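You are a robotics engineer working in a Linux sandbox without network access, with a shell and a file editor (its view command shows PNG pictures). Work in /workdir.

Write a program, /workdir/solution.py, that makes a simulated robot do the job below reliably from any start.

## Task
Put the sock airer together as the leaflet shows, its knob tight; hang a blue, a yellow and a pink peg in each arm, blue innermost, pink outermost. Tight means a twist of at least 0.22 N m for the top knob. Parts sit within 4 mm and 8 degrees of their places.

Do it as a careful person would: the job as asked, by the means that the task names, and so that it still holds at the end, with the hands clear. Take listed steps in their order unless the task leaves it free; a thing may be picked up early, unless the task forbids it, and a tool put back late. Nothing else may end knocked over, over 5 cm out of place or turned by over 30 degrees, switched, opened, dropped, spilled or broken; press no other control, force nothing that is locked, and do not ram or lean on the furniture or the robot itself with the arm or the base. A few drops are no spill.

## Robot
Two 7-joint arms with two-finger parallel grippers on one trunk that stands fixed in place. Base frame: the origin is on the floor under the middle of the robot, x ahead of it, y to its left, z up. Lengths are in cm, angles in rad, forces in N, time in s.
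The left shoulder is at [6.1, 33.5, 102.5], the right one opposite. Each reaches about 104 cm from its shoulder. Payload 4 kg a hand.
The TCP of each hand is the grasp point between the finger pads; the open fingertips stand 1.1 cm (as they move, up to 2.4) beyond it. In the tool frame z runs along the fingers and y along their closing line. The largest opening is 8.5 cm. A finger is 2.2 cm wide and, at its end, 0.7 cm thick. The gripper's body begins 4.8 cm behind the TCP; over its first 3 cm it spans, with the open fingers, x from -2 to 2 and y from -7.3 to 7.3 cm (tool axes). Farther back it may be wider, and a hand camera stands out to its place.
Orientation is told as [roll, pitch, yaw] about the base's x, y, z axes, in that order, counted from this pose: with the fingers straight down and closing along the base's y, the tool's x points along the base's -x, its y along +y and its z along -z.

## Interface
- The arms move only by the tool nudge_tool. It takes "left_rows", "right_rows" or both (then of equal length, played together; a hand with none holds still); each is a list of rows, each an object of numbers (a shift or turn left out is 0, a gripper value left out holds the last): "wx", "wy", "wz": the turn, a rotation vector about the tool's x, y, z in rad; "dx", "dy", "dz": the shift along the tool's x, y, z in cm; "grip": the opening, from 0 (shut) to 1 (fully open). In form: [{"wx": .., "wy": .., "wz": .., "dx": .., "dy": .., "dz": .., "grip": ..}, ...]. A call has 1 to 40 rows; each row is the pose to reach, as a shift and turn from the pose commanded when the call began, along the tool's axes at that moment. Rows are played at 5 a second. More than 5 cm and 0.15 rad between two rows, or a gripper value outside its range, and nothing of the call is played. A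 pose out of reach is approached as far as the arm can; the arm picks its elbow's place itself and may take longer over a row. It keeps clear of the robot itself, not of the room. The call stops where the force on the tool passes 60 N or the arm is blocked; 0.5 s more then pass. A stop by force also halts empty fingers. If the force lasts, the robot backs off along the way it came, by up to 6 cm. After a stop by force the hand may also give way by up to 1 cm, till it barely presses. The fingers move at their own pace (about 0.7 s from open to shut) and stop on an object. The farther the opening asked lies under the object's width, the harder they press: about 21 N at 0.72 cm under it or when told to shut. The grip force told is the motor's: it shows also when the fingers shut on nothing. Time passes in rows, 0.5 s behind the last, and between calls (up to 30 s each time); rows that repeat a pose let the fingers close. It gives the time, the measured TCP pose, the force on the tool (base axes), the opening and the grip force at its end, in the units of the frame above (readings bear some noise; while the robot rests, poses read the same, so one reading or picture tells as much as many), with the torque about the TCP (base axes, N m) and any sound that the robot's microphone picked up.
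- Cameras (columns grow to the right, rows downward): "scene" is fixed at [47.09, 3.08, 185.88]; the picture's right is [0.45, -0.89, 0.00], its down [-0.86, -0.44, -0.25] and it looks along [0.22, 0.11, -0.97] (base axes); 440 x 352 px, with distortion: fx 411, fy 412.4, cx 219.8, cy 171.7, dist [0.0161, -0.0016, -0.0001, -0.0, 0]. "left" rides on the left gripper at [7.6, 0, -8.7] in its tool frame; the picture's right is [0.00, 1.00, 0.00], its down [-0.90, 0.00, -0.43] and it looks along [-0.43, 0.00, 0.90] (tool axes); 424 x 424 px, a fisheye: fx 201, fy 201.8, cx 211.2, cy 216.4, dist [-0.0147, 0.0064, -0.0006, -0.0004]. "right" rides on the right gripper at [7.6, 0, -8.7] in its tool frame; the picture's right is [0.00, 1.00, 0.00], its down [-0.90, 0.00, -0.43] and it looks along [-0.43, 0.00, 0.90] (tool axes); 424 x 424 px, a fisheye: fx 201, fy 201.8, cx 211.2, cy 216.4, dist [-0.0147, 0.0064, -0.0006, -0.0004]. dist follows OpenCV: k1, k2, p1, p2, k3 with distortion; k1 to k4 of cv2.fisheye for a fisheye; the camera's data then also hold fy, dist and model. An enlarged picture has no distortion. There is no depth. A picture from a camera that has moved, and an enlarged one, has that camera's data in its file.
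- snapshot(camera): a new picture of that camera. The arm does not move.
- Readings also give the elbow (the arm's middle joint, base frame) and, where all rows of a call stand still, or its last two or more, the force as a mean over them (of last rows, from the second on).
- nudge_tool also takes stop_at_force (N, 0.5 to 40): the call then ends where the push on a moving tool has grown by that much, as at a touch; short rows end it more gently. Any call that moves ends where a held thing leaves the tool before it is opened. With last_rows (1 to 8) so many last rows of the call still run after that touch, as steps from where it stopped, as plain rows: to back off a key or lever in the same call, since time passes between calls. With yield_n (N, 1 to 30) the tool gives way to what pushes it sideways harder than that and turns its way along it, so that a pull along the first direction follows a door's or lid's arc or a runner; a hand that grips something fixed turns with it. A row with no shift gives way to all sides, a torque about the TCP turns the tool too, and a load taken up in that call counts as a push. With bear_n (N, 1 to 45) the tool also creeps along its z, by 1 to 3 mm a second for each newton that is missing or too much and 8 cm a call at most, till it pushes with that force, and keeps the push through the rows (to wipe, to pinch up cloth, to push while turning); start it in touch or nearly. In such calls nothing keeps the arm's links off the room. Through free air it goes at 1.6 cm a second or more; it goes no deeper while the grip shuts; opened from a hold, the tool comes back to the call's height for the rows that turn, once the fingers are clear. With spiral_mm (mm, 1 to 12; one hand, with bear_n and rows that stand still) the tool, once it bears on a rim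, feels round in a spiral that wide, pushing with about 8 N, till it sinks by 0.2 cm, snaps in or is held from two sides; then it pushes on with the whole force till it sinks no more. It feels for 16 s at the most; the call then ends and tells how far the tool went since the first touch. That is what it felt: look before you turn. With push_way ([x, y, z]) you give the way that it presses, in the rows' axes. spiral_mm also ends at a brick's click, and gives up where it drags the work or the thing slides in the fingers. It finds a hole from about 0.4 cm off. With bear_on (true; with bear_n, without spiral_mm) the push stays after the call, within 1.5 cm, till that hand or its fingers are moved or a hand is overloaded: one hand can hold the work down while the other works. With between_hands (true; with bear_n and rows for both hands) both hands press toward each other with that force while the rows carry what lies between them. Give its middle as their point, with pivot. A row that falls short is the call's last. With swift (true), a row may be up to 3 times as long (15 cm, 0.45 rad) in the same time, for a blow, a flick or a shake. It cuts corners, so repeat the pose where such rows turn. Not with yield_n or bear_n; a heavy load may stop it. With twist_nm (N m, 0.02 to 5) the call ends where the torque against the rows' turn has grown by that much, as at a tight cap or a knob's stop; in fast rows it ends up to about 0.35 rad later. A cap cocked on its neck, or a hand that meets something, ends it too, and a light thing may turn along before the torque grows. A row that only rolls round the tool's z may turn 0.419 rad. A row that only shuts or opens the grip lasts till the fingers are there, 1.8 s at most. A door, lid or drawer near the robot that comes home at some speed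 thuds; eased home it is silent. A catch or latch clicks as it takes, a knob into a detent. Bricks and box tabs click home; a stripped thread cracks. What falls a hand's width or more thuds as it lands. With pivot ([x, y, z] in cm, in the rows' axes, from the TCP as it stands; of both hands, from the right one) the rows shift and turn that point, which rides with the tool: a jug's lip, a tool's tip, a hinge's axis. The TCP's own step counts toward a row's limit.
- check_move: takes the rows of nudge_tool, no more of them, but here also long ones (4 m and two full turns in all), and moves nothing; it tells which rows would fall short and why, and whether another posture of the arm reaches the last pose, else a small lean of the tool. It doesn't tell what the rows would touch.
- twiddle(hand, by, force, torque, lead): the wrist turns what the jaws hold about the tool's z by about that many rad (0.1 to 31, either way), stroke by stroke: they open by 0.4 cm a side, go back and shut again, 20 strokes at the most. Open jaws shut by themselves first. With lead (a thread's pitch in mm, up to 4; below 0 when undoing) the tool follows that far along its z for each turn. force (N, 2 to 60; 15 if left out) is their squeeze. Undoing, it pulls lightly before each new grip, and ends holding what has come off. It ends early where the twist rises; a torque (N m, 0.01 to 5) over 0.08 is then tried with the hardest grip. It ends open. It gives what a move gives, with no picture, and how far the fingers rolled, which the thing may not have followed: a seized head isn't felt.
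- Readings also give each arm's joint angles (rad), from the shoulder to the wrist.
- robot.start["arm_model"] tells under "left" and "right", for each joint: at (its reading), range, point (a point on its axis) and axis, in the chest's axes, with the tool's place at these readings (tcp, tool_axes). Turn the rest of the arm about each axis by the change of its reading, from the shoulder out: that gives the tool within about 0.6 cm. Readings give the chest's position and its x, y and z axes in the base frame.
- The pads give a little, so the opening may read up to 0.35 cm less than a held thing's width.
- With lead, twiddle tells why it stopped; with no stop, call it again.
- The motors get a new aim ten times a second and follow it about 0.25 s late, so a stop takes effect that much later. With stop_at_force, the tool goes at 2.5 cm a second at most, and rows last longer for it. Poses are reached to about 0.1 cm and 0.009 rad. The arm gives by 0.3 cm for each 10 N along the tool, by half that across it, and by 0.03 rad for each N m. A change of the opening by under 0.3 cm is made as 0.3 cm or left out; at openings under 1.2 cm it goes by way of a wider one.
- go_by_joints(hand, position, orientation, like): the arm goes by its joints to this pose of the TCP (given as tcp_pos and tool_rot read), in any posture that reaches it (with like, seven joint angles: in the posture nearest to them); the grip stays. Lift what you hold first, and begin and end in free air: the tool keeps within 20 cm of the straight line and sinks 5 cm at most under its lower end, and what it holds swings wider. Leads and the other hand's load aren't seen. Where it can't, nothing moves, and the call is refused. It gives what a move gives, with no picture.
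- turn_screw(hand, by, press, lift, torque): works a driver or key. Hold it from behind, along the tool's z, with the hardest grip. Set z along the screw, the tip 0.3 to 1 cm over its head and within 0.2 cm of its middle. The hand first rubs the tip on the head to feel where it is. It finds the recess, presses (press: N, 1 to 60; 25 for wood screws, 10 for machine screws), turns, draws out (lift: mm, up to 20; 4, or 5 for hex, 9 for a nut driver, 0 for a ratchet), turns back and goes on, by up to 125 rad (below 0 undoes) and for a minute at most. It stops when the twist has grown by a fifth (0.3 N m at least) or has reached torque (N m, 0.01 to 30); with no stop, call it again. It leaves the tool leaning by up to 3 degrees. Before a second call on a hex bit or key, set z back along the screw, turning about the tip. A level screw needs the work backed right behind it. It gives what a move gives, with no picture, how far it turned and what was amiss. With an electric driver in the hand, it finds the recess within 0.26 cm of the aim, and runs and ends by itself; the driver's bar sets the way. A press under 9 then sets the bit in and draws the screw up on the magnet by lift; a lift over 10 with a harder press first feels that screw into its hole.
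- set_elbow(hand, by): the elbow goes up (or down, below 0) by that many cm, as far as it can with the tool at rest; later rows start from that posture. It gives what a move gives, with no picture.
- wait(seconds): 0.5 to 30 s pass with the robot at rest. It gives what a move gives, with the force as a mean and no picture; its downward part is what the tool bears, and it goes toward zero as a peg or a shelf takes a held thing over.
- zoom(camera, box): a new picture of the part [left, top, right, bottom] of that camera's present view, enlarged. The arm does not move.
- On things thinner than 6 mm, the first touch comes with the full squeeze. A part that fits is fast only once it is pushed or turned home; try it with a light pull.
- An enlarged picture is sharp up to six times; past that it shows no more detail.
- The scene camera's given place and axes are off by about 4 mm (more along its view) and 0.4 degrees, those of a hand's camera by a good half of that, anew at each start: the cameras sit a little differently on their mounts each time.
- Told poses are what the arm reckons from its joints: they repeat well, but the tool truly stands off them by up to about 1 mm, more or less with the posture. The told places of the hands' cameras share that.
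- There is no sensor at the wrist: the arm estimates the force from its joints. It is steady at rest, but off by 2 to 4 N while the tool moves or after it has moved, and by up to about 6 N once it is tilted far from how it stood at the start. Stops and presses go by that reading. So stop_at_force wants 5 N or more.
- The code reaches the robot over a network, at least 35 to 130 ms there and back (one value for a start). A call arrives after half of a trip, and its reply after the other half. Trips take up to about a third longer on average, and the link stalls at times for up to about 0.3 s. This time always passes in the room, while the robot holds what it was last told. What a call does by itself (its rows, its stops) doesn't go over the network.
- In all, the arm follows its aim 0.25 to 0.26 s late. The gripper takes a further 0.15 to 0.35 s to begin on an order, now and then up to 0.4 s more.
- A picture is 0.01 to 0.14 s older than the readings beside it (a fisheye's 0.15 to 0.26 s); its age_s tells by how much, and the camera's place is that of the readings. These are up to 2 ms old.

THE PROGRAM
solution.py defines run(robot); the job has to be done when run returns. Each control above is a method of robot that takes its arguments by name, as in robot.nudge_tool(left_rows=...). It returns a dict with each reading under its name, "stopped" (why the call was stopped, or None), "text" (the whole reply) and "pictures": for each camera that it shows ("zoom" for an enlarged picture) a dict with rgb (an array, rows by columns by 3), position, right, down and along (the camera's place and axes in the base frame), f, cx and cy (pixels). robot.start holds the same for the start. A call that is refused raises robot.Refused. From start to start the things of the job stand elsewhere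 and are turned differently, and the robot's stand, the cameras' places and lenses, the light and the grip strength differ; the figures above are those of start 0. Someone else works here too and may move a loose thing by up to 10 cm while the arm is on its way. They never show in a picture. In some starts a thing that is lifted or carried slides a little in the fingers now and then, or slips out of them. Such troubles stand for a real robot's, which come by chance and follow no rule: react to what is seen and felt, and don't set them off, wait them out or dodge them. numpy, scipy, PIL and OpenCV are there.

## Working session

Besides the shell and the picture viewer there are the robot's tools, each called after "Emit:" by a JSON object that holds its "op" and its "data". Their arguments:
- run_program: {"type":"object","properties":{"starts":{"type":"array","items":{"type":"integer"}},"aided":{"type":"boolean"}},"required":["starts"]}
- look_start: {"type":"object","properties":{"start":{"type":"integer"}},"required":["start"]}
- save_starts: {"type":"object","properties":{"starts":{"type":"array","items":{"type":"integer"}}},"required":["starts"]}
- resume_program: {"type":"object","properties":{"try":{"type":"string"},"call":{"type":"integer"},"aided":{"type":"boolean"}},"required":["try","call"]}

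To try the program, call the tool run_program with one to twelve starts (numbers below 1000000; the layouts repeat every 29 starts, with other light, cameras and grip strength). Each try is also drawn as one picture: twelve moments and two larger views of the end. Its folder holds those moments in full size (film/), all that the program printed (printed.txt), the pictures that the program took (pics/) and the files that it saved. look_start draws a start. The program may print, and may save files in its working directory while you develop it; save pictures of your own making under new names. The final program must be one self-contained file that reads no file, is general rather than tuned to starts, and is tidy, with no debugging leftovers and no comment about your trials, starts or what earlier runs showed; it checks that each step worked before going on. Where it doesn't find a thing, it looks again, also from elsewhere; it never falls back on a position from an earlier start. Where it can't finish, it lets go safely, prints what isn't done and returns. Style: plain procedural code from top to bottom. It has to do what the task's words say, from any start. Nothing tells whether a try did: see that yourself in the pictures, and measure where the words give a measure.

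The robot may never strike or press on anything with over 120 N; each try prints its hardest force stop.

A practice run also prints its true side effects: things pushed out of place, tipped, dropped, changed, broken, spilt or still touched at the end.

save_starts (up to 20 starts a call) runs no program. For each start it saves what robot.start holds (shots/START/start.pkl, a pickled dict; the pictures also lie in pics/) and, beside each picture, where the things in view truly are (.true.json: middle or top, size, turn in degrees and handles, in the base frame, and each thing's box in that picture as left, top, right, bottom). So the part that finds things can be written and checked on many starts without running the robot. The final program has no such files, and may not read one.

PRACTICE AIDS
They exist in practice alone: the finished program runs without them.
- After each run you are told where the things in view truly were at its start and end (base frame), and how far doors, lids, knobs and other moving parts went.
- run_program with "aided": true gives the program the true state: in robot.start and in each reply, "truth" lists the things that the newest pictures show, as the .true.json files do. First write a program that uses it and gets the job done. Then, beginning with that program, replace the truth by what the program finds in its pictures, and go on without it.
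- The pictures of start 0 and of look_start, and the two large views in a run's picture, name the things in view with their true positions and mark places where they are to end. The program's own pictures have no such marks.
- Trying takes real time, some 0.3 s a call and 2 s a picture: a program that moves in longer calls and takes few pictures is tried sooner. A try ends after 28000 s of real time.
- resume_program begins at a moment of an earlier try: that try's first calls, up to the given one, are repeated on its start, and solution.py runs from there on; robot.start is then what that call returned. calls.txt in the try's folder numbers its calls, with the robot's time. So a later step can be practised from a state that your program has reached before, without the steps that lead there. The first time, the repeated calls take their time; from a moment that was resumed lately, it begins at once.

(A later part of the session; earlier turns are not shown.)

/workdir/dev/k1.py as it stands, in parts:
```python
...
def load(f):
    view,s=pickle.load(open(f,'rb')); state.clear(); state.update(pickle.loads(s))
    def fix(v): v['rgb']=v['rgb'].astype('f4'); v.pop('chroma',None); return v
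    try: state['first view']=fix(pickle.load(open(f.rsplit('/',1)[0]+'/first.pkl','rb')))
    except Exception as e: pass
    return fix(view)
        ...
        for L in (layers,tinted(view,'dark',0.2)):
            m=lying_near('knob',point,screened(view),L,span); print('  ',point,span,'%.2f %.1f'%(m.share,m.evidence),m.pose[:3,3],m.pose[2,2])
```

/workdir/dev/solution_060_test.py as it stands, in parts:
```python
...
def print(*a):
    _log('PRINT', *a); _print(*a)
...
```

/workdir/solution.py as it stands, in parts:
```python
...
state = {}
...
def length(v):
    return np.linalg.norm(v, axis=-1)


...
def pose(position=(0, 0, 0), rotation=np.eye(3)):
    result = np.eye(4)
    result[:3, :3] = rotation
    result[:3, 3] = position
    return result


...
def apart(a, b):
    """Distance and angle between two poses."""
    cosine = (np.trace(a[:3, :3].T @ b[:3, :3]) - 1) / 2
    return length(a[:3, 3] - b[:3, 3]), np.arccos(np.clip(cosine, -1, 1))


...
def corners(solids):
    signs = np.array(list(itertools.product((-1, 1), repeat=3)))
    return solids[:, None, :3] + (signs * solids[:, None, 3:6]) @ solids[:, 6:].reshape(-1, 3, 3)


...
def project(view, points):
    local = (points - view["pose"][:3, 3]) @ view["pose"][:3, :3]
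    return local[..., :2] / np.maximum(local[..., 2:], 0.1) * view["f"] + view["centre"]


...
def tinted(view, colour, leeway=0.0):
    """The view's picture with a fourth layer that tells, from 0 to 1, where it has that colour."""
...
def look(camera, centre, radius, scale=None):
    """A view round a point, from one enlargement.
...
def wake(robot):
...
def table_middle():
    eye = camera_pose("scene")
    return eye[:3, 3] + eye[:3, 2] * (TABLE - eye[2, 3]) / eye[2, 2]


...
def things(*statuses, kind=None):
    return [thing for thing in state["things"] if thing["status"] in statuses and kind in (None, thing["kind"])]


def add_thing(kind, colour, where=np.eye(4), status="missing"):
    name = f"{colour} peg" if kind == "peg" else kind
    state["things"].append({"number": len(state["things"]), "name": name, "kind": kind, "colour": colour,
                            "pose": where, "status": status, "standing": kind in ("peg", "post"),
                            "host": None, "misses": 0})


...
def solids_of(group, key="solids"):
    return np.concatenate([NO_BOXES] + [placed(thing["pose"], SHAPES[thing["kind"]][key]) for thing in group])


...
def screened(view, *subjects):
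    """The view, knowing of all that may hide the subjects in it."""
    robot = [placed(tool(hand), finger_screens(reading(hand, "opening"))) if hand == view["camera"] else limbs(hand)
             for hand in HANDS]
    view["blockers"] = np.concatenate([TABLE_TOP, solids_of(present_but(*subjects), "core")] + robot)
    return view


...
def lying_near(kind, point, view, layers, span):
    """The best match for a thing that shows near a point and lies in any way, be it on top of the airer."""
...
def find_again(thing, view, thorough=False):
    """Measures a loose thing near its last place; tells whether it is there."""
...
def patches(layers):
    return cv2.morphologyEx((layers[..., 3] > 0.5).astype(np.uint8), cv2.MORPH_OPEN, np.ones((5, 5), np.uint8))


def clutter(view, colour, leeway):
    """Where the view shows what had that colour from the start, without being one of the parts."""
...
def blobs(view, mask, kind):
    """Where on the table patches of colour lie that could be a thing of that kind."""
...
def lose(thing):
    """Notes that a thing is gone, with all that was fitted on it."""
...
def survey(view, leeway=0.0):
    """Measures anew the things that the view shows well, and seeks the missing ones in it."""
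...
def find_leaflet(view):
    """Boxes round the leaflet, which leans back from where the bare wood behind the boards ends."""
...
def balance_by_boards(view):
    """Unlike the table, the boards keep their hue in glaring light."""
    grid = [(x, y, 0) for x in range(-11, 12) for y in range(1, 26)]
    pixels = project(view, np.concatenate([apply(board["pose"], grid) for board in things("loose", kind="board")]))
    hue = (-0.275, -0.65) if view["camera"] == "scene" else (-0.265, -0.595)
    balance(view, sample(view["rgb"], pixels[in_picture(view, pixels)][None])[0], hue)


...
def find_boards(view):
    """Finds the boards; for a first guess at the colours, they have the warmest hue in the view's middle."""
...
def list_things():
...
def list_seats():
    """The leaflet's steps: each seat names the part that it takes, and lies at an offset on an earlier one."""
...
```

```bash
cd /workdir; cat src/40_survey.py; sed -n '/^def look(/,/^def close_up/p' src/30_robot.py
```

```text
# ---------------------------------------------------------------- finding the things

# The ways in which each kind of thing can lie, as turns from upright.
RESTS = {"board": [0 * X], "foot": [0 * X], "post": [angle * DEG * X for angle in (90, 80, 100, 0)],
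         "hub": [0 * X, 90 * DEG * X], "arm": [k * 45 * DEG * X for k in range(8)], "knob": [0 * X, 90 * DEG * X],
         "peg": [90 * DEG * X, 90 * DEG * Y, 0 * X]}
FLAT = (10, 10, 0.01, 0.001, 0.001, 0.5)
TUMBLED = (10, 10, 1.0, 0.3, 0.3, 0.5)
UNROLLED = (1, 1, 1, 0.002, 0.2, 0.2)
STANDING = (1, 1, 0.03, 0.01, 0.01, 0.05)
LEANING = (1, 1, 0.2, 0.15, 0.15, 0.1)
SEEN, CLEARLY_SEEN = 0.38, 0.55
TABLE_TOP = boxes((-100, 200, -200, 200, TABLE - 50, TABLE))


def things(*statuses, kind=None):
    return [thing for thing in state["things"] if thing["status"] in statuses and kind in (None, thing["kind"])]


def add_thing(kind, colour, where=np.eye(4), status="missing"):
    name = f"{colour} peg" if kind == "peg" else kind
    state["things"].append({"number": len(state["things"]), "name": name, "kind": kind, "colour": colour,
                            "pose": where, "status": status, "standing": kind in ("peg", "post"),
                            "host": None, "misses": 0})


def layers_for(thing, view):
    """The view tinted for a thing and its pegs; the post, and whatever is held, take on the colours round them."""
    if thing["kind"] == "peg":
        return tinted(view, thing["colour"], 0.08 if thing["status"] == "held" else 0.02)
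    if thing["kind"] == "post" or thing["status"] == "held":
        return tinted(view, "any")
    pegs = [layers_for(peg, view) for peg in things("fitted", kind="peg") if peg["host"] is thing]
    return np.max([tinted(view, thing["colour"], {"knob": 0.2, "arm": 0.08}.get(thing["kind"], 0.02))] + pegs, 0)


def solids_of(group, key="solids"):
    return np.concatenate([NO_BOXES] + [placed(thing["pose"], SHAPES[thing["kind"]][key]) for thing in group])


def limbs(hand):
    """Boxes round one of the robot's arms and its gripper."""
    joints = [SHOULDER[hand], reading(hand, "elbow"), SHOULDER[hand] + wrist_of(hand, tool(hand))]
    links = [placed(pose(a, turn(turn_onto(Z, unit(b - a)))), boxes((-5, 5, -5, 5, -5, length(b - a) + 5)))
             for a, b in zip(joints, joints[1:])]
    return np.concatenate(links + [placed(tool(hand), hand_solids(reading(hand, "opening")))])


def present_but(*subjects):
    return [thing for thing in things("loose", "fitted", "held") if thing not in subjects]


def screened(view, *subjects):
    """The view, knowing of all that may hide the subjects in it."""
    robot = [placed(tool(hand), finger_screens(reading(hand, "opening"))) if hand == view["camera"] else limbs(hand)
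             for hand in HANDS]
    view["blockers"] = np.concatenate([TABLE_TOP, solids_of(present_but(*subjects), "core")] + robot)
    return view


def blank_view(eye, blockers):
    """A view without a picture, wide enough for anything, to tell what an eye would see."""
    return {"pose": eye, "f": 1.0, "centre": np.full(2, 50.0), "rgb": np.zeros((100, 100)), "blockers": blockers}


def in_sight(thing, view):
    """The share of a thing's edges that nothing hides in the view."""
    shown, total = (len(visible_edges(SHAPES[thing["kind"]], thing["pose"], one)[0])
                    for one in (screened(view, thing), blank_view(view["pose"], NO_BOXES)))
    return shown / max(total, 1)


def lowest(kind, where):
    return corners(placed(where, SHAPES[kind]["solids"]))[..., 2].min()


def laid(kind, where, view, ground):
    """The pose, shifted along the line of sight until the thing's lowest point is at that height."""
    sight = apply(where, SHAPES[kind]["middle"]) - view["pose"][:3, 3]
    return shifted(where, sight * (ground - lowest(kind, where)) / sight[2])


def supported(kind, where, view):
    """The poses near this one, along the line of sight, in which the thing lies on top of something."""
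    solids, tops = SHAPES[kind]["solids"], corners(view["blockers"])[..., 2].max(1).round(2)
    poses = {top: laid(kind, where, view, top + 0.04) for top in set(tops) if abs(top - lowest(kind, where)) < 4}
    return [one for top, one in poses.items()
            if clearance(placed(one, solids), view["blockers"][tops == top]) < 0.1
            and clearance(placed(one, solids), view["blockers"][tops < top + 2]) > -0.6] or [where]


def levelled(kind, where):
    """The pose, turned about the thing's middle until it lies on a face; an arm is only rolled, a peg's tip sinks."""
    up = unit(where[2, :3] * (kind != "arm", 1, 1))
    face = np.sign(up) * (np.arange(3) == np.abs(up).argmax())
    middle = pose(SHAPES[kind]["middle"])
    return where @ middle @ pose(rotation=turn(turn_onto(face + 0.065 * Z * (kind == "peg"), up))) @ inverse(middle)


def turned_right(match, view, layers):
    """Of the four ways in which an arm's bar fills one place, that which the view and its supports bear out."""
    halves = [np.r_[boxes((-6.8, 0, -1.1, 1.1, -0.4, 0.4)), SHAPES["arm"]["solids"][1:]],
              boxes((-1.2, 6.8, -1.1, 1.1, -0.4, 0.4))]
    doubt = 0.01 * apart(view["pose"], match.pose)[0]

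    def merit(way):
        offs = [abs(clearance(placed(way.pose, half), view["blockers"])) for half in halves]
        return way.evidence - sum(max(off - doubt, 0) / doubt for off in offs)

    flips = [pose(rotation=turn(np.pi * axis)) for axis in (0 * X, X, Y, Z)]
    return max((rated(SHAPES["arm"], match.pose @ flip, view, layers) for flip in flips), key=merit)


def grounded(kind, match, view):
    """The match, shifted a little along the line of sight until the thing rests on what is under it."""
    sight = match.pose[:3, 3] - view["pose"][:3, 3]
    poses = [shifted(match.pose, share * sight) for share in np.linspace(0.016, -0.016, 25)]
    free = gaps(placed(poses, SHAPES[kind]["solids"]), view["blockers"], 1).reshape(25, -1).min(1) > 0.02
    return match if free[0] or not free.any() else match._replace(pose=poses[free.argmax()])


def locate_resting(kind, guesses, view, layers, span):
    """Like locate, for a part that lies flat unless the view clearly tells otherwise."""
    model = SHAPES[kind]
    free = locate(model, guesses, view, layers, span, TUMBLED)
    if kind == "arm":
        free = turned_right(free, view, layers)
        flat = grounded(kind, locate(model, [levelled(kind, free.pose)], view, layers, 0.2, UNROLLED, free.pose), view)
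    else:
        flat = locate(model, supported(kind, levelled(kind, free.pose), view), view, layers, 0.3, FLAT)
    sunk = lowest(kind, free.pose) < TABLE - 0.15 - 0.01 * apart(view["pose"], free.pose)[0]
    return flat if sunk or flat.evidence > 0.94 * free.evidence - 0.4 else grounded(kind, free, view)


def locate_lying(kind, guesses, view, layers, span):
    """Like locate, for any loose thing. A board's two ribs look alike, and so do a knob's sides but for its hole."""
    if kind == "board":
        rough = locate(SHAPES[kind], guesses, view, layers, span, FLAT).pose
        guesses, span = [rough @ pose(x * X) for x in (0, -7.1, 7.1)], 1.5
    if kind in ("board", "foot"):
        return locate(SHAPES[kind], guesses, view, layers, span, FLAT)
    match = locate_resting(kind, guesses, view, layers, span)
    if kind != "knob" or abs(match.pose[2, 2]) < 0.7:
        return match
    flipped = locate_resting(kind, [match.pose @ pose(2.2 * Z, turn(np.pi * X))], view, layers, 1.0)
    inverted, upright = sorted([match, flipped], key=lambda one: one.pose[2, 2])
    hole, face = (sample(view["rgb"], project(view, apply(inverted.pose, circle(radius, 0, 12)))[None]).mean(-1)
                  for radius in (0.25, 0.95))
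    return inverted if hole.mean() < 0.8 * face.min() else upright


def lying_near(kind, point, view, layers, span):
    """The best match for a thing that shows near a point and lies in any way, be it on top of the airer."""
    model, arms = SHAPES[kind], solids_of(things("fitted", kind="arm"))
    grounds = [TABLE if kind in ("board", "foot") else BOARD]
    if clearance(placed(laid(kind, pose(point - model["middle"]), view, ARMS_TOP), model["solids"]), arms) < 3:
        grounds.append(ARMS_TOP)
    yaws = np.linspace(0, 2 * np.pi, int(7 * model["radius"]), endpoint=False)
    matches = []
    for ground, rests in itertools.product(grounds, [RESTS[kind]] if kind == "arm" else zip(RESTS[kind])):
        rotations = [turn(Z * yaw) @ turn(rest) for rest in rests for yaw in yaws]
        guesses = [laid(kind, pose(point - one @ model["middle"], one), view, ground) for one in rotations]
        matches.append(locate_lying(kind, guesses, view, layers, span))
    return max(matches, key=lambda match: match.evidence)


def find_again(thing, view, thorough=False):
    """Measures a loose thing near its last place; tells whether it is there."""
    kind, layers, view = thing["kind"], layers_for(thing, view), screened(view, thing)
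    middle = apply(thing["pose"], SHAPES[kind]["middle"])
    if thing["standing"]:
        match = locate(SHAPES[kind], [thing["pose"]], view, layers, 1.5, STANDING)
        if match.share < CLEARLY_SEEN and view["camera"] != "scene":
            leaning = locate(SHAPES[kind], [thing["pose"]], view, layers, 1.5, LEANING)
            match = leaning if leaning.share > match.share + 0.12 else match
    else:
        turns = {"arm": RESTS["arm"], "peg": [0 * Z, 90 * DEG * Z]}.get(kind, [0 * Z])
        match = locate_lying(kind, [thing["pose"] @ pose(rotation=turn(one)) for one in turns], view, layers, 1.5)
        if thorough and kind not in ("board", "foot") and (kind != "arm" or match.share < 0.6):
            other = lying_near(kind, middle, view, layers, 2.5)
            match = other if other.evidence > 1.1 * match.evidence + 0.5 else match
    moved = length(apply(match.pose, SHAPES[kind]["middle"]) - middle) > 0.7
    found = match.share > (CLEARLY_SEEN if moved else SEEN)
    if found:
        thing["pose"] = match.pose
    return found


def blot(view, layers, solids):
    """Takes the colour out of the view where the solids are."""
    mask = np.ones(layers.shape[:2], np.uint8)
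    for outline in project(view, corners(solids)):
        cv2.fillConvexPoly(mask, cv2.convexHull(np.clip(outline, -9999, 9999).astype(np.int32)), 0)
    layers[..., 3] *= mask


def patches(layers):
    return cv2.morphologyEx((layers[..., 3] > 0.5).astype(np.uint8), cv2.MORPH_OPEN, np.ones((5, 5), np.uint8))


def clutter(view, colour, leeway):
    """Where the view shows what had that colour from the start, without being one of the parts."""
    first = state["first view"]
    layers = tinted(first, colour, leeway)
    for part in first["things"]:
        if part["kind"] != "board":
            blot(first, layers, grown(solids_of([part]), 2.0 if part["colour"] == colour else 0.0))
    square = rectangle(5, 5, TABLE, *view["point"][:2])
    warp = cv2.getPerspectiveTransform(*(project(one, square).astype(np.float32) for one in (first, view)))
    return cv2.warpPerspective(cv2.dilate(patches(layers), np.ones((13, 13), np.uint8)), warp, view["rgb"].shape[1::-1])


def blobs(view, mask, kind):
    """Where on the table patches of colour lie that could be a thing of that kind."""
    eye = view["pose"]
    area = {"board": 600, "foot": 170, "hub": 24, "arm": 18, "knob": 12, "peg": 5, "post": 20}[kind]
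    found = []
    for contour in cv2.findContours(mask, cv2.RETR_LIST, cv2.CHAIN_APPROX_SIMPLE)[0]:
        centre, sides, _ = cv2.minAreaRect(contour)
        ray = eye[:3, :3] @ np.r_[(centre - view["centre"]) / view["f"], 1]
        point = eye[:3, 3] + ray * (BOARD + 1 - eye[2, 3]) / min(ray[2], -0.05)
        scale = pixel_scale(view, point)
        if 0.3 < cv2.contourArea(contour) / scale ** 2 / area < 12 and (kind == "board" or on_table(point)):
            found.append((point, np.clip(abs(max(sides) / scale / 2 - SHAPES[kind]["radius"]) + 1.5, 2, 12)))
    return found


def on_table(point):
    """Whether a point lies near the boards, and short of the leaflet with its pictures of the parts."""
    places = [apply(inverse(board["pose"]), point) for board in things("loose", kind="board")]
    near = any(abs(x) < 36 and -12 < y < 42 for x, y, _ in places)
    return near and not hidden(point[None], point + Z, state["leaflet"])[0]


def seek(group, view, leeway):
    """Looks all over the view for missing things that are alike."""
    kind, colour = group[0]["kind"], group[0]["colour"]
    layers = tinted(view, colour, leeway)
    blot(view, layers, grown(solids_of(t for t in things("loose", "fitted") if t["colour"] == colour), 0.35))
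    fresh = 1 - clutter(view, colour, leeway) if "first view" in state else 1
    for thing in group:
        best = Match(0, SEEN, None)
        for point, span in blobs(view, fresh * patches(layers), kind):
            best = max(best, lying_near(kind, point, screened(view), layers, span), key=lambda match: match.share)
            if best.share > 0.62:
                break
        if best.pose is None:
            return
        thing.update(pose=best.pose, status="loose", standing=False)
        blot(view, layers, grown(solids_of([thing]), 0.35))


def seek_standing(group, view):
    """Looks for pegs in the racks, or for the post in its stand."""
    kind, layers = group[0]["kind"], layers_for(group[0], view)
    places = [board["pose"] @ place for board in things("loose", kind="board") for place in HOLDERS[kind]]
    matches = [locate(SHAPES[kind], [place], screened(view), layers, 0.7, STANDING) for place in places
               if all(apart(place, thing["pose"])[0] > 2 for thing in things("loose", kind=kind))]
    matches.sort(key=lambda match: -match.share)
    for thing, match in zip(sorted(group, key=lambda one: not one["standing"]), matches):
        if match.share > (SEEN if thing["standing"] else CLEARLY_SEEN):
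            thing.update(pose=match.pose, status="loose", standing=True)


def relocate(thing, where):
    """Notes a new pose of a thing; what is fitted on it goes along."""
    for guest in things("fitted"):
        if guest["host"] is thing:
            relocate(guest, where @ inverse(thing["pose"]) @ guest["pose"])
    thing["pose"] = where


def lose(thing):
    """Notes that a thing is gone, with all that was fitted on it."""
    for guest in things("fitted"):
        if guest["host"] is thing:
            lose(guest)
    for seat in state["seats"]:
        if seat["part"] is thing:
            seat.update(part=None, done=False)
    thing.update(status="missing", host=None, pose=np.eye(4), standing=False, misses=0)


def find_airer(view):
    """Measures what is built so far as one body, wherever it may have been pushed."""
    built = things("fitted")
    foot = built[0]["pose"]
    model = joined([(SHAPES[thing["kind"]], inverse(foot) @ thing["pose"]) for thing in built])
    layers = np.maximum(tinted(view, "white"), tinted(view, "mint"))
    for span, yaws in ((1.5, [0]), (12, np.arange(-45, 45, 4) * DEG)):
        match = locate(model, [foot @ spin(yaw) for yaw in yaws], screened(view, *built), layers, span, FLAT)
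        if match.share > SEEN:
            relocate(built[0], match.pose)
            return


def missing(name):
    return [thing for thing in things("missing") if thing["name"] == name]


def survey(view, leeway=0.0):
    """Measures anew the things that the view shows well, and seeks the missing ones in it."""
    if things("fitted") and in_sight(things("fitted")[0], view) > 0.3:
        find_airer(view)
    for thing in things("loose"):
        shown = in_sight(thing, view)
        if shown > 0.4 and not find_again(thing, view, True) and shown > 0.6:
            thing["status"] = "missing"
    for name in dict.fromkeys(thing["name"] for thing in things("missing")):
        if missing(name)[0]["kind"] in HOLDERS:
            seek_standing(missing(name), view)
        if missing(name):
            seek(missing(name), view, leeway)


def find_leaflet(view):
    """Boxes round the leaflet, which leans back from where the bare wood behind the boards ends."""
    depths, wood, parts = np.arange(34, 52, 0.5), tinted(view, "brown", 0.14), grown(solids_of(things("loose")), 0.5)
    spans = []
    for x in range(-45, 45, 9):
        strip = apply(bench_frame(), [(x + aside, y, TABLE - BOARD) for y in depths for aside in range(-2, 12)])
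        bare = (sample(wood, project(view, strip)[None])[0, :, 3] > 0.5) | hidden(strip, view["pose"][:3, 3], parts)
        front = depths[bare.reshape(len(depths), -1).mean(1) < 0.85].min(initial=depths[-1]) - 1
        spans += [(x, x + 9, front, 70, -1, 10), (x, x + 9, front + 3.5, 70, -1, 45)]
    return placed(bench_frame(), boxes(*spans))


def balance(view, values, hue):
    """Sets the camera's colours so that the bulk of those pixel values get that hue."""
    green, blue = np.median(chroma(values), 0)[:2] - hue
    gains = np.exp([green, 0, green - blue]).astype(np.float32)
    state["gains"][view["camera"]] *= gains
    view["rgb"] *= gains
    view.pop("chroma", None)


def balance_by_boards(view):
    """Unlike the table, the boards keep their hue in glaring light."""
    grid = [(x, y, 0) for x in range(-11, 12) for y in range(1, 26)]
    pixels = project(view, np.concatenate([apply(board["pose"], grid) for board in things("loose", kind="board")]))
    hue = (-0.275, -0.65) if view["camera"] == "scene" else (-0.265, -0.595)
    balance(view, sample(view["rgb"], pixels[in_picture(view, pixels)][None])[0], hue)


def side_by_side(first, second):
    """Whether two matches can be the boards."""
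    offset = inverse(first.pose) @ second.pose
    seen = min(first.share, second.share) > SEEN
    return seen and abs(offset[0, 3]) > 35 and abs(offset[1, 3]) < 20 and offset[0, 0] > np.cos(30 * DEG)


def find_boards(view):
    """Finds the boards; for a first guess at the colours, they have the warmest hue in the view's middle."""
    middle = slice(int(0.3 * len(view["rgb"])), int(0.7 * len(view["rgb"])), 4)
    values = view["rgb"][middle, middle].reshape(-1, 3)
    balance(view, values[chroma(values)[:, 1].argsort()[:len(values) // 6]], (-0.28, -0.67))
    matches = []
    for leeway in (0, -0.04, 0.04, -0.08, 0.08, 0.12):
        layers = tinted(view, "brown", leeway)
        matches += [lying_near("board", point, screened(view), layers, span)
                    for point, span in blobs(view, patches(layers), "board")]
        pairs = [pair for pair in itertools.combinations(matches, 2) if side_by_side(*pair)]
        if pairs:
            best = max(pairs, key=lambda pair: pair[0].evidence + pair[1].evidence)
            for board, match in zip(missing("board"), best):
                board.update(pose=match.pose, status="loose")
            return
    raise Setback("the boards with the parts are not to be seen")


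def align(view, model, where, span, slack, depths=(0,)):
    """Corrects the camera's place by how far a model whose pose is known seems to be off."""
    eye = camera_pose(view["camera"])
    guesses = [shifted(where, depth * eye[:3, 2]) for depth in depths]
    match = locate(model, guesses, view, tinted(view, "any"), span, slack, eye)
    if match.share > SEEN:
        state["correction"][view["camera"]] @= inverse(eye) @ where @ inverse(match.pose) @ eye
        view["pose"] = where @ inverse(match.pose) @ view["pose"]
    return match.share


def list_things():
    state["things"] = []
    for kind, colour, count in (("board", "brown", 2), ("foot", "white", 1), ("post", "white", 1),
                                ("hub", "white", 1), *(("peg", colour, 4) for colour in SLOTS),
                                ("arm", "mint", 4), ("knob", "dark", 1)):
        for _ in range(count):
            add_thing(kind, colour)


def look(camera, centre, radius, scale=None):
    """A view round a point, from one enlargement.

    With a scale, in pixels to the cm, it is put together from several, and faces straight down where it can.
    """
    size = 400 if scale is None else int(2 * radius * scale)
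    eye = camera_pose(camera)
    sight = centre - eye[:3, 3]
    along = -Z if scale and unit(sight)[2] < -0.75 else unit(sight)
    tilt = pose(rotation=turn(turn_onto(Z, along @ eye[:3, :3])))
    f = size / (2 * radius) * (sight @ along)
    view = {"pose": eye @ tilt, "f": f, "centre": np.zeros(2), "camera": camera, "point": centre,
            "blockers": NO_BOXES}
    view["centre"] = size / 2 - project(view, centre)
    to_rays = tilt[:3, :3] @ inverse(np.c_[f * X, f * Y, [*view["centre"], 1]])
    canvas = np.full((size, size, 3), (150, 125, 95), np.float32)
    cuts = np.linspace(0, size, int(np.ceil(size / 400)) + 1).astype(int)
    tiles = list(itertools.product(zip(cuts, cuts[1:]), repeat=2)) if size > 400 else []
    for count, (columns, rows) in enumerate([((0, size), (0, size))] + tiles):
        fresh = enlargement(camera, to_rays, columns, rows)
        seen, patch = np.isfinite(fresh[..., 0]), canvas[slice(*rows), slice(*columns)]
        patch[seen] = sharpened(patch[seen], fresh[seen]) if count else fresh[seen]
    view["rgb"] = cv2.GaussianBlur(canvas, (0, 0), 0.7) * state["gains"][camera]
    return view


def wake(robot):
    state.clear()
    state.update(robot=robot, reading=robot.start, lens={}, mount={}, correction={}, gains={})
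    state.update(aim={hand: tool(hand) for hand in HANDS}, load=dict.fromkeys(HANDS), tried=[])
    for camera in ("scene",) + HANDS:
        picture = robot.start["pictures"].get(camera) or call("snapshot", camera=camera)["pictures"][camera]
        base = np.eye(4) if camera == "scene" else tool(camera)
        state["lens"][camera] = picture
        state["mount"][camera] = inverse(base) @ told_pose(picture)
        state["correction"][camera] = np.eye(4)
        state["gains"][camera] = np.ones(3, np.float32)


def facing(position, heading, lean=0.0):
    """A tool pose with the camera on the side of heading, and the fingers leaning that way."""
    return pose(position, turn(Z * (heading + np.pi)) @ turn(Y * lean) @ DOWN)


def heading_of(hand, point):
    return np.arctan2(point[1] - SHOULDER[hand][1], point[0] - SHOULDER[hand][0])


def plain_joints(hand, goal):
    """Roughly the joint angles that reach a pose with the elbow up and the wrist unwound."""
    wrist, (span, bend, downward, roll) = wrist_of(hand, goal), posture(hand, goal)
    elbow = np.arccos(np.clip((span ** 2 - UPPER_ARM ** 2 - FOREARM ** 2) / (2 * UPPER_ARM * FOREARM), -1, 1))
    lift = np.arccos(wrist[2] / span) - np.arcsin(FOREARM * np.sin(elbow) / span)
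    return np.array([-SIDE[hand] * np.arctan2(wrist[1], wrist[0]), lift, 0, elbow,
                     0, np.copysign(bend, downward + 0.1), SIDE[hand] * roll])


def is_contorted(hand):
    off = np.abs(reading(hand, "joint angles") - plain_joints(hand, tool(hand)))
    return (off[::2] > (1.5, 1.5, 2.3, 2.3)).any()


def swing_over(hand, goal):
    """Goes to a pose by the joints, into the plain posture; tells whether the tool got there."""
    angles = Rotation.from_matrix(goal[:3, :3] @ DOWN).as_euler("xyz")
    try:
        call("go_by_joints", hand=hand, position=goal[:3, 3].tolist(), orientation=angles.tolist(),
             like=plain_joints(hand, goal).tolist())
    except Setback:
        return False
    call("wait", seconds=0.5)
    state["aim"][hand] = tool(hand)
    check_load(hand)
    distance, angle = apart(goal, tool(hand))
    return distance < 0.8 and angle < 0.05


def table_middle():
    eye = camera_pose("scene")
    return eye[:3, 3] + eye[:3, 2] * (TABLE - eye[2, 3]) / eye[2, 2]


def rest_pose(hand, outward=85 * DEG):
    heading = heading_of(hand, table_middle()) + SIDE[hand] * outward
    return facing(SHOULDER[hand] + turn(Z * heading) @ (38, 0, 4), heading)


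def viewpoint(hand, point):
    """A pose from which the hand's camera overlooks the table round a point."""
    return drawn_in(hand, facing([*point[:2], 98], heading_of(hand, point), 28 * DEG))
```

```bash
cd /workdir; sed -n '/^def fan/,/^def stance_costs/p' src/50_plan.py; sed -n '/^def picking_costs/,/^def best_way/p' src/50_plan.py; cat dev/build.py; ls dev; cat runs/062_start375/pics/0*_zoom.json | head -c 900
```

```text
def fan(site, closing, inward, width, depths, most_lean, cost=0.0, room=FINGER_ROOM):
    """Grasps that lean about the closing line; the fingers pass the site by depth in the inward direction."""
    grasps = []
    for lean, depth, side in itertools.product(np.arange(-most_lean, most_lean + 1, 15) * DEG, depths, (1, -1)):
        along = turn(lean * closing) @ inward
        tip = site + inward * (depth - 0.45 - 0.65 * abs(np.sin(lean))) + 0.45 * along
        rotation = np.c_[side * np.cross(closing, along), side * closing, along]
        grasps.append((pose(tip - fingertip(width) * along, rotation), width, width + room, cost))
    return grasps


def skewed(site, closing, inward, width, depth, most_lean, skews):
    """Fans that are rolled or yawed off the faces by pairs of angles; the part turns to fit as the fingers shut."""
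    fans = []
    for (roll, yaw), side in itertools.product(skews, (1, -1)):
        skew = turn(side * roll * np.cross(closing, inward)) @ turn(side * yaw * inward)
        fans.append(fan(site, skew @ closing, skew @ inward, width, [depth], most_lean,
                        1.5 + 4 * (roll + abs(yaw)), 1.1 + roll + 2 * abs(yaw)))
    return fans


def grasp_list(kind):
    sideways = [(X, Y), (X, -Y), (Y, X), (Y, -X)]
    if kind == "foot":
        fans = [fan(3.7 * Z, closing, -Z, 3.2, [1.2], 45) for closing in (X, Y)]
    elif kind == "post":
        fans = [fan(12.5 * Z, closing, -Z, 1.6, [1.3], 30) for closing in (X, Y)]
        fans += [fan(z * Z, *way, 1.6, [0.65, 1.3], 60) for way in sideways for z in (3, 7.5, 11.5)]
        for way, z in itertools.product(sideways, (2, 11.5)):
            fans += skewed(z * Z, *way, 1.6, 0.4, 45, [(0.3, 0), (0, 0.3), (0, 0.6), (0.3, 0.6), (0.3, -0.6)])
    elif kind == "hub":
        fans = [fan(aside * np.cross(closing, Z), closing, inward, 5.6, [0.2, 0.8], 60, abs(aside))
                for closing in (X, Y) for inward in (Z, -Z) for aside in (-1.6, 0, 1.6)]
        fans += [fan(0 * Z, *way, 5.6, [-0.8], 30, 1.0) for way in sideways]
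        for closing, inward in itertools.product((X, Y), (Z, -Z)):
            fans += skewed(0 * Z, closing, inward, 5.6, 0.3, 60, [(0.15, 0), (0, 0.3), (0.15, 0.4), (0.15, -0.4)])
    elif kind == "knob":
        fans = [fan(0.8 * Z, turn(Z * angle * DEG) @ X, inward, 4.05, [0.55], 75)
                for angle in range(15, 180, 30) for inward in (Z, -Z)]
        fans += [fan(1.1 * Z, Z, turn(Z * angle * DEG) @ X, 2.2, [0.7], 0, 1.0) for angle in range(0, 360, 15)]
    elif kind == "peg":
        fans = [fan(-0.7 * Z, Y, -Z, 1.4, [0.45], 60), fan(-0.7 * Z, X, -Z, 2.0, [0.15, 0.45], 60, 0.5)]
        for closing, inward in sideways:
            fans.append(fan(-0.6 * Z, closing, inward, closing @ (2.0, 1.4, 0), [0.5], 60, 0.7))
            shank = closing @ (1.4, 0.9, 0)
            fans.append(fan(-4.4 * Z, closing, inward, shank, [0.35, 0.6], 60, 0.5))
            fans.append(fan(-3 * Z, Z, inward, 6.0, [0.35], 60, 2.0, 1.2))
            fans += skewed(-3 * Z, Z, inward, 6.0, 0.3, 67.5, [(0, 0.2), (0, 0.45)])
            fans += skewed(-5.3 * Z, closing, inward, shank, 0.3, 67.5, [(0.2, 0), (0, 0.25), (0, 0.55)])
            fans += skewed(-2.7 * Z, closing, inward, shank, 0.2, 45, [(0.2, 0), (0.4, 0), (0, 0.35)])
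    else:
        fans = [fan(x * X, Y, inward, 2.2, [0.25, 0.6, 1.1], 75)
                for x in (-5.2, -4.4, -3.4, 0, 3.4, 5.6) for inward in (Z, -Z)]
        fans += [fan(x * X, Y, inward, 2.2, [0.2, 0.5], 30, 0.7, 0.5) for x in range(-6, 7) for inward in (Z, -Z)]
        fans += [fan(x * X, Z, inward, 0.8, [-0.2, 0.3, 0.9], 60) for x in (-3.9, 0, 3.4, 6) for inward in (Y, -Y)]
        fans += [fan(TENON * X - 1.5 * Z, *way, 1.0, [0.45], 45, 1.0) for way in sideways + [(X, Z), (Y, Z)]]
        for skew, x, side in itertools.product((-0.6, -0.3, 0.3, 0.6), (-5.8, -4.6, 0, 5.6), (1, -1)):
            _, across, up = turn(X * skew).T
            fans.append(fan(x * X, across, side * up, 2.2, [0.6], 30, 6 * abs(skew), 1.1))
            fans.append(fan(x * X, up, side * across, 0.8, [0.4], 30, 6 * abs(skew), 1.8))
            fans.append(fan(x * X, turn(Z * skew) @ Y, side * Z, 2.2, [0.25], 45, 8 * abs(skew), 1 + 3 * abs(skew)))
    return sum(fans, [])


def grasp_table(kind, grasps):
    """The grasps as arrays, with the hand's boxes in the part's frame and costs for holding and for seating."""
    poses, widths, openings, costs = map(np.array, zip(*grasps))
    solids = SHAPES[kind]["solids"]
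    hands = np.array([placed(where, hand_solids(opening, width)) for where, width, opening, _ in grasps])
    pad = np.array([(x, 0, -z) for x in np.linspace(-0.95, 0.95, 8) for z in np.arange(0.05, 3, 0.1)])
    points = np.array([apply(where, pad + fingertip(width) * Z) for where, width in zip(poses, widths)])
    local = np.einsum("bak,gpbk->gpba", solids[:, 6:].reshape(-1, 3, 3), points[:, :, None] - solids[:, :3])
    contact = 6.6 * (np.abs(local) < solids[:, 3:6]).all(3).any(2).mean(1)
    palm = gaps(hands[:, 8], solids, 1.0)
    holding = np.where(palm > 0.2, costs + (1.1 / (contact + 0.1)) ** 2, np.inf)

    lean = np.arccos(np.clip(-poses[:, 2, 2], -1, 1))
    spot = TENON * X * (kind == "arm")
    lever = length((points[:, 95] - spot)[:, :2])
    camera = (poses @ CAMERA)[:, :2] - spot[:2]
    # The camera should see the end that goes in; an arm's tenon shows from its own side only.
    blindness = np.clip(1 + camera[:, 0] / 6, 0, 1) * 2 if kind == "arm" else np.clip(1 - length(camera) / 7.5, 0, 1)
    seating = (lean / (55 * DEG)) ** 2 + (lever / 2.5) ** 2 + (1.8 if kind == "peg" else 1.2) * blindness
    # A post that is seen end on doesn't show how it leans.
    seating += 3 * (kind == "post") * (length(camera) < 3)
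    by_the_shank = (kind == "peg") & (points[:, 95, 2] < -2)
    return {"poses": poses, "widths": widths, "openings": openings, "hands": hands, "holding": holding,
            "seating": np.where((lean < 80 * DEG) & ~by_the_shank, seating, np.inf)}


def obstacles(*subjects):
    """The table, the leaflet and all things but the subjects, as boxes."""
    known = [thing for thing in things("loose", "fitted", "missing", "fixed") if thing not in subjects]
    return np.concatenate([TABLE_TOP, state["leaflet"], solids_of(known)])


def bench_frame():
    """Midway between the two racks, with x along them and y away from the robot."""
    first, second = (thing["pose"] for thing in state["things"] if thing["kind"] == "board")
    return blend(first, second, 0.5)


def exposure(poses):
    """How likely a part that slips out of the fingers at these poses is to go over the table's edge."""
    places = apply(inverse(bench_frame()), poses[..., :3, 3])
    return np.clip(1 - (places[..., 1] + 6) / (4 + 0.5 * np.abs(places[..., 2])), 0, 1) ** 2


def crowding(hands, solids):
    """A cost for how near each of several sets of the hand's boxes comes to the solids."""
    margins = np.array([0, 0, 0.1, 0.15] * 2 + [0.5] * 6)
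    room = gaps(hands.reshape(-1, 15), solids, 1.3).reshape(-1, len(margins)) - margins
    costs = (0.7 * np.exp(-np.maximum(room, 0) / 0.09) + 0.2 * np.maximum(0.8 - room, 0) + 8 * np.maximum(-room, 0))
    return np.where(room.min(1, initial=1) > -0.45, costs.sum(1), np.inf)


def stance_costs(table, where, solids, base, rise, stretch_cost=0.0):
def picking_costs(part, solids=None):
    table, solids = state["grasps"][part["kind"]], obstacles(part) if solids is None else solids
    poses = part["pose"] @ table["poses"]
    lean = np.arccos(np.clip(-poses[:, 2, 2], -1, 1))
    base = table["holding"] + failures(poses) + (lean / (70 * DEG)) ** 2
    if not part["standing"]:
        base += 3 * hidden((poses @ CAMERA)[:, :3], apply(part["pose"], SHAPES[part["kind"]]["middle"]), solids)
    return stance_costs(table, part["pose"], solids, np.where(lean < 85 * DEG, base, np.inf), 3)


def like_poses(kind, where):
    return [where @ spin(2 * np.pi * k / SYMMETRY[kind]) for k in range(SYMMETRY[kind])]


def seating_costs(part, where, table):
    """For each like position in the seat, each hand and each grasp, the cost of putting the part in.

    Grasps come out a little off, so those that are yet to be made should leave the arm some reach to spare.
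    """
    room, stretch_cost = (1.5, 6.0) if len(table["poses"]) > 1 else (0.6, 0.0)
    solids, rise = obstacles(part), ENTRY[part["kind"]] + room
    return np.array([stance_costs(table, one, solids, table["seating"], rise, stretch_cost)
                     for one in like_poses(part["kind"], where)])


def meeting_poses(kind):
    """Poses over the table in which a part might pass from hand to hand."""
    spots = apply(bench_frame(), [(x, 12, 0) for x in range(-36, 37, 12)])
    spots = sorted(spots, key=lambda spot: max(length(spot - SHOULDER[hand]) for hand in HANDS))[:3]
    turns = Rotation.random(250, random_state=0).as_matrix()
    return np.array([pose(spot + Z * height - rotation @ SHAPES[kind]["middle"], rotation)
                     for spot in spots for height in (20, 30) for rotation in turns])


def meeting_strain(hand, meetings, grasp):
    """The strain of holding the part at each meeting, with the wrist on its own side and well up."""
    poses = meetings @ grasp
    wrists = wrist_of(hand, poses) + SHOULDER[hand]
    aside = SIDE[hand] * np.cross(unit(meetings[:, :3, 3] * (1, 1, 0)), wrists)[:, 2]
    cost = strain(hand, poses) + 0.2 * strain(hand, poses @ HOVER) + 0.3 * (1 + poses[:, 2, 2]) ** 2
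    return np.where((aside > 8) & (wrists[:, 2] > 88), cost + failures(poses) + 0.01 * (poses[:, 2, 3] - 90), np.inf)


def best_handover(part, giver, table, before, after):
    """The cheapest way to pass a part on: its cost, the giver's and taker's grasps, and the meeting pose.

    before holds the costs so far for the giver's grasps in table, after those to come for the taker's.
    """
    taking, meetings, solids = state["grasps"][part["kind"]], meeting_poses(part["kind"]), obstacles(part)
    after = after + taking["holding"] + HANDOVER_COST
    takers = np.argsort(after)[:min(np.isfinite(after).sum(), 120)]
    strains = np.array([meeting_strain(OTHER[giver], meetings, grasp) for grasp in taking["poses"][takers]])
    best = np.inf, None, None, None
    for given in np.argsort(before):
        if before[given] + after.min() + 0.5 >= best[0]:
            break
        costs = before[given] + after[takers] + crowding(taking["hands"][takers], grown(table["hands"][given], 0.6))
        fitting = np.nonzero(costs < best[0])[0]
        costs = costs[fitting, None] + strains[fitting] + meeting_strain(giver, meetings, table["poses"][given])
        for row, meeting in zip(*np.unravel_index(np.argsort(costs, None)[:200], costs.shape)):
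            if costs[row, meeting] >= best[0]:
                break
            taken = takers[fitting[row]]
            if clearance(placed(meetings[meeting], np.r_[table["hands"][given], taking["hands"][taken]]), solids) > 3:
                best = costs[row, meeting], given, taken, meetings[meeting]
    return best


def passing_costs(part, after):
    """For a spread of the giver's grasps, the rough cost of passing the part on and having it seated."""
    table = state["grasps"][part["kind"]]
    takers = np.argsort(after + table["holding"])[:25]
    costs = np.full(len(table["poses"]), np.inf)
    firm = np.nonzero(table["holding"] < 1.5)[0]
    for given in np.random.default_rng(0).permutation(firm)[:250]:
        nearness = crowding(table["hands"][takers], grown(table["hands"][given], 0.8))
        costs[given] = HANDOVER_COST + 1.5 + np.min((after + table["holding"])[takers] + nearness)
    return costs


def best_way(part, where, table, before):
"""build.py final | dev [maxsteps] [run step]"""
import os,sys,glob,pickle,zlib,base64
src=''.join(open(f).read() for f in sorted(glob.glob('/workdir/src/[0-9]*.py')))
if sys.argv[1]=='dev':
    res=''
    if len(sys.argv)>3:
        c,s=pickle.load(open(f'/workdir/runs/{sys.argv[3]}/z.pkl','rb'))['states'][int(sys.argv[4])]; print('call',c); res=base64.b64encode(zlib.compress(s)).decode()
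    src+=open('/workdir/dev/hooks.py').read()+f'_MAXSTEPS={sys.argv[2] if len(sys.argv)>2 else 60}\n_RESUME={res!r}\n_DROP={os.environ.get("DROP","")!r}\n'
compile(src,'s','exec'); open('/workdir/solution.py','w').write(src)
b1.py
b2.py
b3.py
b4.py
b5.py
b6.py
b7.py
b8.py
build.py
c1.py
c2.py
c3.py
c4.py
c5.py
cal.py
cal2.py
col.py
dimlib.py
dims.py
dims2.py
dims3.py
dr.py
e1.py
ed.py
ends.py
fing_run.py
g1.py
gu.py
hooks.py
j.py
j2.py
k1.py
k2.py
kin_test.py
knobs.pkl
lg
lib.py
mc.py
meas.py
mont.py
pl.py
ps.py
q1.py
q2.py
q3.py
q4.py
q5.py
q6.py
q7.py
q8.py
r1.py
r2.py
s1.py
s2.py
s3.py
s4.py
s5.py
s5b.py
s6.py
s7.py
s8.py
sc.py
solution_055.py
solution_058.py
solution_060_test.py
solution_062.py
src_037
src_048
src_052
src_054
src_058
src_062
st.py
sv.py
t1.py
t10.py
t11.py
t12.py
t13.py
t14.py
t15.py
t16.py
t2.py
t20.py
t21.py
t22.py
t3.py
t4.py
t5.py
t6.py
t7.py
t8.py
t9.py
tab.py
v.py
x1.py
x2.py
x3.py
x4.py
x5.py
x6.py
x7.py
x8.py
x9.py
x_base.py
zc.py
zshow.py
{"position": [24.91, -39.18, 183.93], "right": [0.083, -0.9966, 0.0], "down": [-0.9617, -0.0801, -0.2621], "along": [0.2612, 0.0217, -0.965], "f": 374.2, "cx": 219.7, "cy": 171.0, "age_s": 0.049}{"position": [24.91, -39.18, 183.93], "right": [0.083, -0.9966, 0.0], "down": [-0.9617, -0.0801, -0.2621], "along": [0.2612, 0.0217, -0.965], "f": 1778.5, "cx": 979.9, "cy": 856.6, "age_s": 0.069}{"position": [24.91, -39.18, 183.93], "right": [0.083, -0.9966, 0.0], "down": [-0.9617, -0.0801, -0.2621], "along": [0.2612, 0.0217, -0.965], "f": 1624.7, "cx": 958.3, "cy": 521.8, "age_s": 0.072}{"position": [24.91, -39.18, 183.93], "right": [0.083, -0.9966, 0.0], "down": [-0.9617, -0.0801, -0.2621], "along": [0.2612, 0.0217, -0.965], "f": 1446.0, "cx": 879.9, "cy": 168.2, "age_s": 0.076}{"position": [24.91, -39.18, 183.93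], "right": [0.083, -0.9966, 0.0], "down": [-0.9617, -0.0801, -0.2621], "along": [
```

```bash
cd /workdir; sed -n '/^def enlargement/,/^def sharpened/p;/^def call/,/^def /p;/^def reading/,/^def /p;/^def tool(/,/^def /p' solution.py | head -80; cat > dev/k3.py <<'E'
import glob,os,json,pickle,sys,time
from PIL import Image
exec(open('/workdir/solution.py').read())
run_='062_start375'
z=[int(l.split()[0]) for l in open(f'/workdir/runs/{run_}/calls.txt') if l.split()[3] in('zoom','snapshot')]
p=sorted(glob.glob(f'/workdir/runs/{run_}/pics/*_zoom.png'),key=lambda f:int(os.path.basename(f).split('_')[0]))
P=dict(zip(z,p))
def pic(f):
    d=json.load(open(f[:-4]+'.json')); d['rgb']=np.array(Image.open(f).convert('RGB')); return d
st=pickle.load(open(sorted(glob.glob('/workdir/shots/*/start.pkl'))[0],'rb'))
st['pictures']={c:pic(glob.glob(f'/workdir/runs/{run_}/pics/*_{c}.png')[0]) for c in('scene','left','right')}
for h,s in (('left',1),('right',-1)):
    st[h+'_tcp_pos']=[-40,60*s,100]; st[h+'_elbow']=[-10,50*s,140]
class R:
    Refused=Exception
    start=st; n=5
    def zoom(self,**k):
        r=dict(st); r['pictures']={'zoom':pic(P[self.n])}; r['stopped']=None; r['text']=''; self.n+=1; return r
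if __name__=='__main__':
    r=R(); wake(r); state['seats']=list_seats(); list_things()
    scene=look("scene", table_middle(), 70, 14)
    find_boards(scene); balance_by_boards(scene); state["leaflet"]=find_leaflet(scene); survey(scene)
    for t in state['things']: print(t['name'],t['status'],t['pose'][:3,3].round(1))
    for post in things("loose", kind="post"):
        if post["standing"]: add_thing("stand", "brown", post["pose"], "fixed")
    state["first view"] = {**scene, "things": [dict(thing) for thing in things("loose")]}
    r.n=472
    view=look("scene", table_middle(), 70, 14)
    del state['robot']
    pickle.dump((view,dict(state)),open('/tmp/k3.pkl','wb'))
E
time python dev/k3.py
```

```text
def call(name, **arguments):
    try:
        reply = getattr(state["robot"], name)(**arguments)
    except state["robot"].Refused as refusal:
        raise Setback(f"the robot refused: {refusal}") from refusal
    if "left_tcp_pos" in reply:
        state["reading"] = reply
    return reply


def reading(hand, name):
def reading(hand, name):
    return np.array(state["reading"][f"{hand}_{name}"], float)


def tool(hand):
def tool(hand):
    rotation = Rotation.from_euler("xyz", reading(hand, "tool_rot")).as_matrix()
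    return pose(reading(hand, "tcp_pos"), rotation @ DOWN)


def posture(hand, poses):
def enlargement(camera, to_rays, columns, rows):
    """Those columns and rows of a view, from one enlarged picture; not a number where it shows nothing."""
    size = columns[1] - columns[0], rows[1] - rows[0]
    box = zoom_box(camera, np.array([(u, v, 1) for u in np.linspace(*columns, 3)
                                     for v in np.linspace(*rows, 3)]) @ to_rays.T)
    if not box:
        return np.full((size[1], size[0], 3), np.nan)
    picture = call("zoom", camera=camera, box=box)["pictures"]["zoom"]
    lens = np.c_[picture["f"] * X, picture["f"] * Y, [picture["cx"], picture["cy"], 1]]
    warp = lens @ to_rays @ np.c_[X, Y, [columns[0], rows[0], 1]]
    return cv2.warpPerspective(picture["rgb"].astype(np.float32), warp, size, borderValue=(np.nan,) * 3,
                               flags=cv2.INTER_LINEAR | cv2.WARP_INVERSE_MAP)


def sharpened(coarse, fine):
board loose [ 27.5 -58.   72.9]
board loose [ 68.7 -14.5  72.9]
foot loose [ 64.8 -50.5  72. ]
post loose [ 81.4 -34.2  72.9]
hub loose [ 45.9 -66.7  74.3]
blue peg loose [ 73.1 -10.   78.9]
blue peg loose [ 61.2 -22.   78.9]
blue peg loose [ 28.9 -56.5  78.9]
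blue peg loose [ 22.8 -62.3  78.9]
yellow peg loose [ 70.1 -13.   78.9]
yellow peg loose [ 67.1 -16.   78.9]
yellow peg loose [ 19.7 -65.3  78.9]
yellow peg loose [ 35.1 -50.7  78.9]
pink peg loose [76.1 -7.  78.9]
pink peg loose [ 64.2 -19.   78.9]
pink peg loose [ 32.  -53.6  78.9]
pink peg loose [ 25.9 -59.4  78.9]
arm loose [ 34.3 -74.2  73.4]
arm loose [ 34.7 -61.5  76.2]
arm loose [ 68.9 -32.7  73.9]
arm loose [ 86.8 -13.3  74. ]
knob loose [ 25.  -69.   72.9]
real	0m42.471s
user	0m44.016s
sys	0m1.111s
```

```bash
cd /workdir; cat > dev/k4.py <<'E'
import pickle
from PIL import Image
exec(open('/workdir/solution.py').read())
view,s=pickle.load(open('/tmp/k3.pkl','rb')); state.update(s)
for t in things('loose'):
    if t['kind'] in('board','peg'):
        o=t['pose']; f=find_again(t,view,True); 
        if t['kind']=='board' or not f: print(t['name'],f,o[:3,3].round(1),t['pose'][:3,3].round(1),apart(o,t['pose']))
for t in things('loose'):
    if t['kind'] in('arm','post','hub','foot'): lose(t)
for lee in (0,0.06):
    layers=tinted(view,'mint',lee); fresh=1-clutter(view,'mint',lee)
    for point,span in blobs(view,fresh*patches(layers),'arm'):
        if length(point[:2]-(77.3,-29))<8:
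            m=lying_near('arm',point,screened(view),layers,span); print(lee,point.round(1),span,'%.2f %.1f'%(m.share,m.evidence),m.pose.round(2))
u=project(view,np.array([77.3,-29,74.])).astype(int)
im=np.clip(view['rgb'],0,255).astype(np.uint8).copy()
for t in things('loose','fixed'):
    for o in project(view,corners(solids_of([t]))): cv2.polylines(im,[cv2.convexHull(o.astype(np.int32))],True,(255,0,0),1)
Image.fromarray(im[max(u[1]-300,0):u[1]+400,max(u[0]-450,0):u[0]+300]).save('/workdir/pics/k4.png')
E
time python dev/k4.py
```

```text
board True [ 27.5 -58.   72.9] [ 27.5 -58.   72.9] (np.float64(0.008734215077154498), np.float64(0.0011711427126432756))
board False [ 68.7 -14.5  72.9] [ 68.7 -14.5  72.9] (np.float64(0.0), np.float64(0.0))
blue peg False [ 73.1 -10.   78.9] [ 73.1 -10.   78.9] (np.float64(0.0), np.float64(0.0))
blue peg False [ 61.2 -22.   78.9] [ 61.2 -22.   78.9] (np.float64(0.0), np.float64(0.0))
yellow peg False [ 70.1 -13.   78.9] [ 70.1 -13.   78.9] (np.float64(0.0), np.float64(0.0))
yellow peg False [ 67.1 -16.   78.9] [ 67.1 -16.   78.9] (np.float64(0.0), np.float64(4.2146848510894035e-08))
pink peg False [76.1 -7.  78.9] [76.1 -7.  78.9] (np.float64(0.0), np.float64(0.0))
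pink peg False [ 64.2 -19.   78.9] [ 64.2 -19.   78.9] (np.float64(0.0), np.float64(0.0))
0 [ 78.8 -29.1  73.9] 2.0 0.83 23.2 [[-8.900e-01  1.000e-02  4.600e-01  7.896e+01]
 [-4.600e-01  1.000e-02 -8.900e-01 -2.992e+01]
 [-2.000e-02 -1.000e+00 -0.000e+00  7.414e+01]
 [ 0.000e+00  0.000e+00  0.000e+00  1.000e+00]]
0.06 [ 78.8 -29.1  73.9] 2.0 0.85 24.1 [[-8.900e-01  1.000e-02  4.600e-01  7.896e+01]
 [-4.600e-01  1.000e-02 -8.900e-01 -2.992e+01]
 [-2.000e-02 -1.000e+00 -0.000e+00  7.413e+01]
 [ 0.000e+00  0.000e+00  0.000e+00  1.000e+00]]
real	0m14.254s
user	0m14.026s
sys	0m0.840s
```

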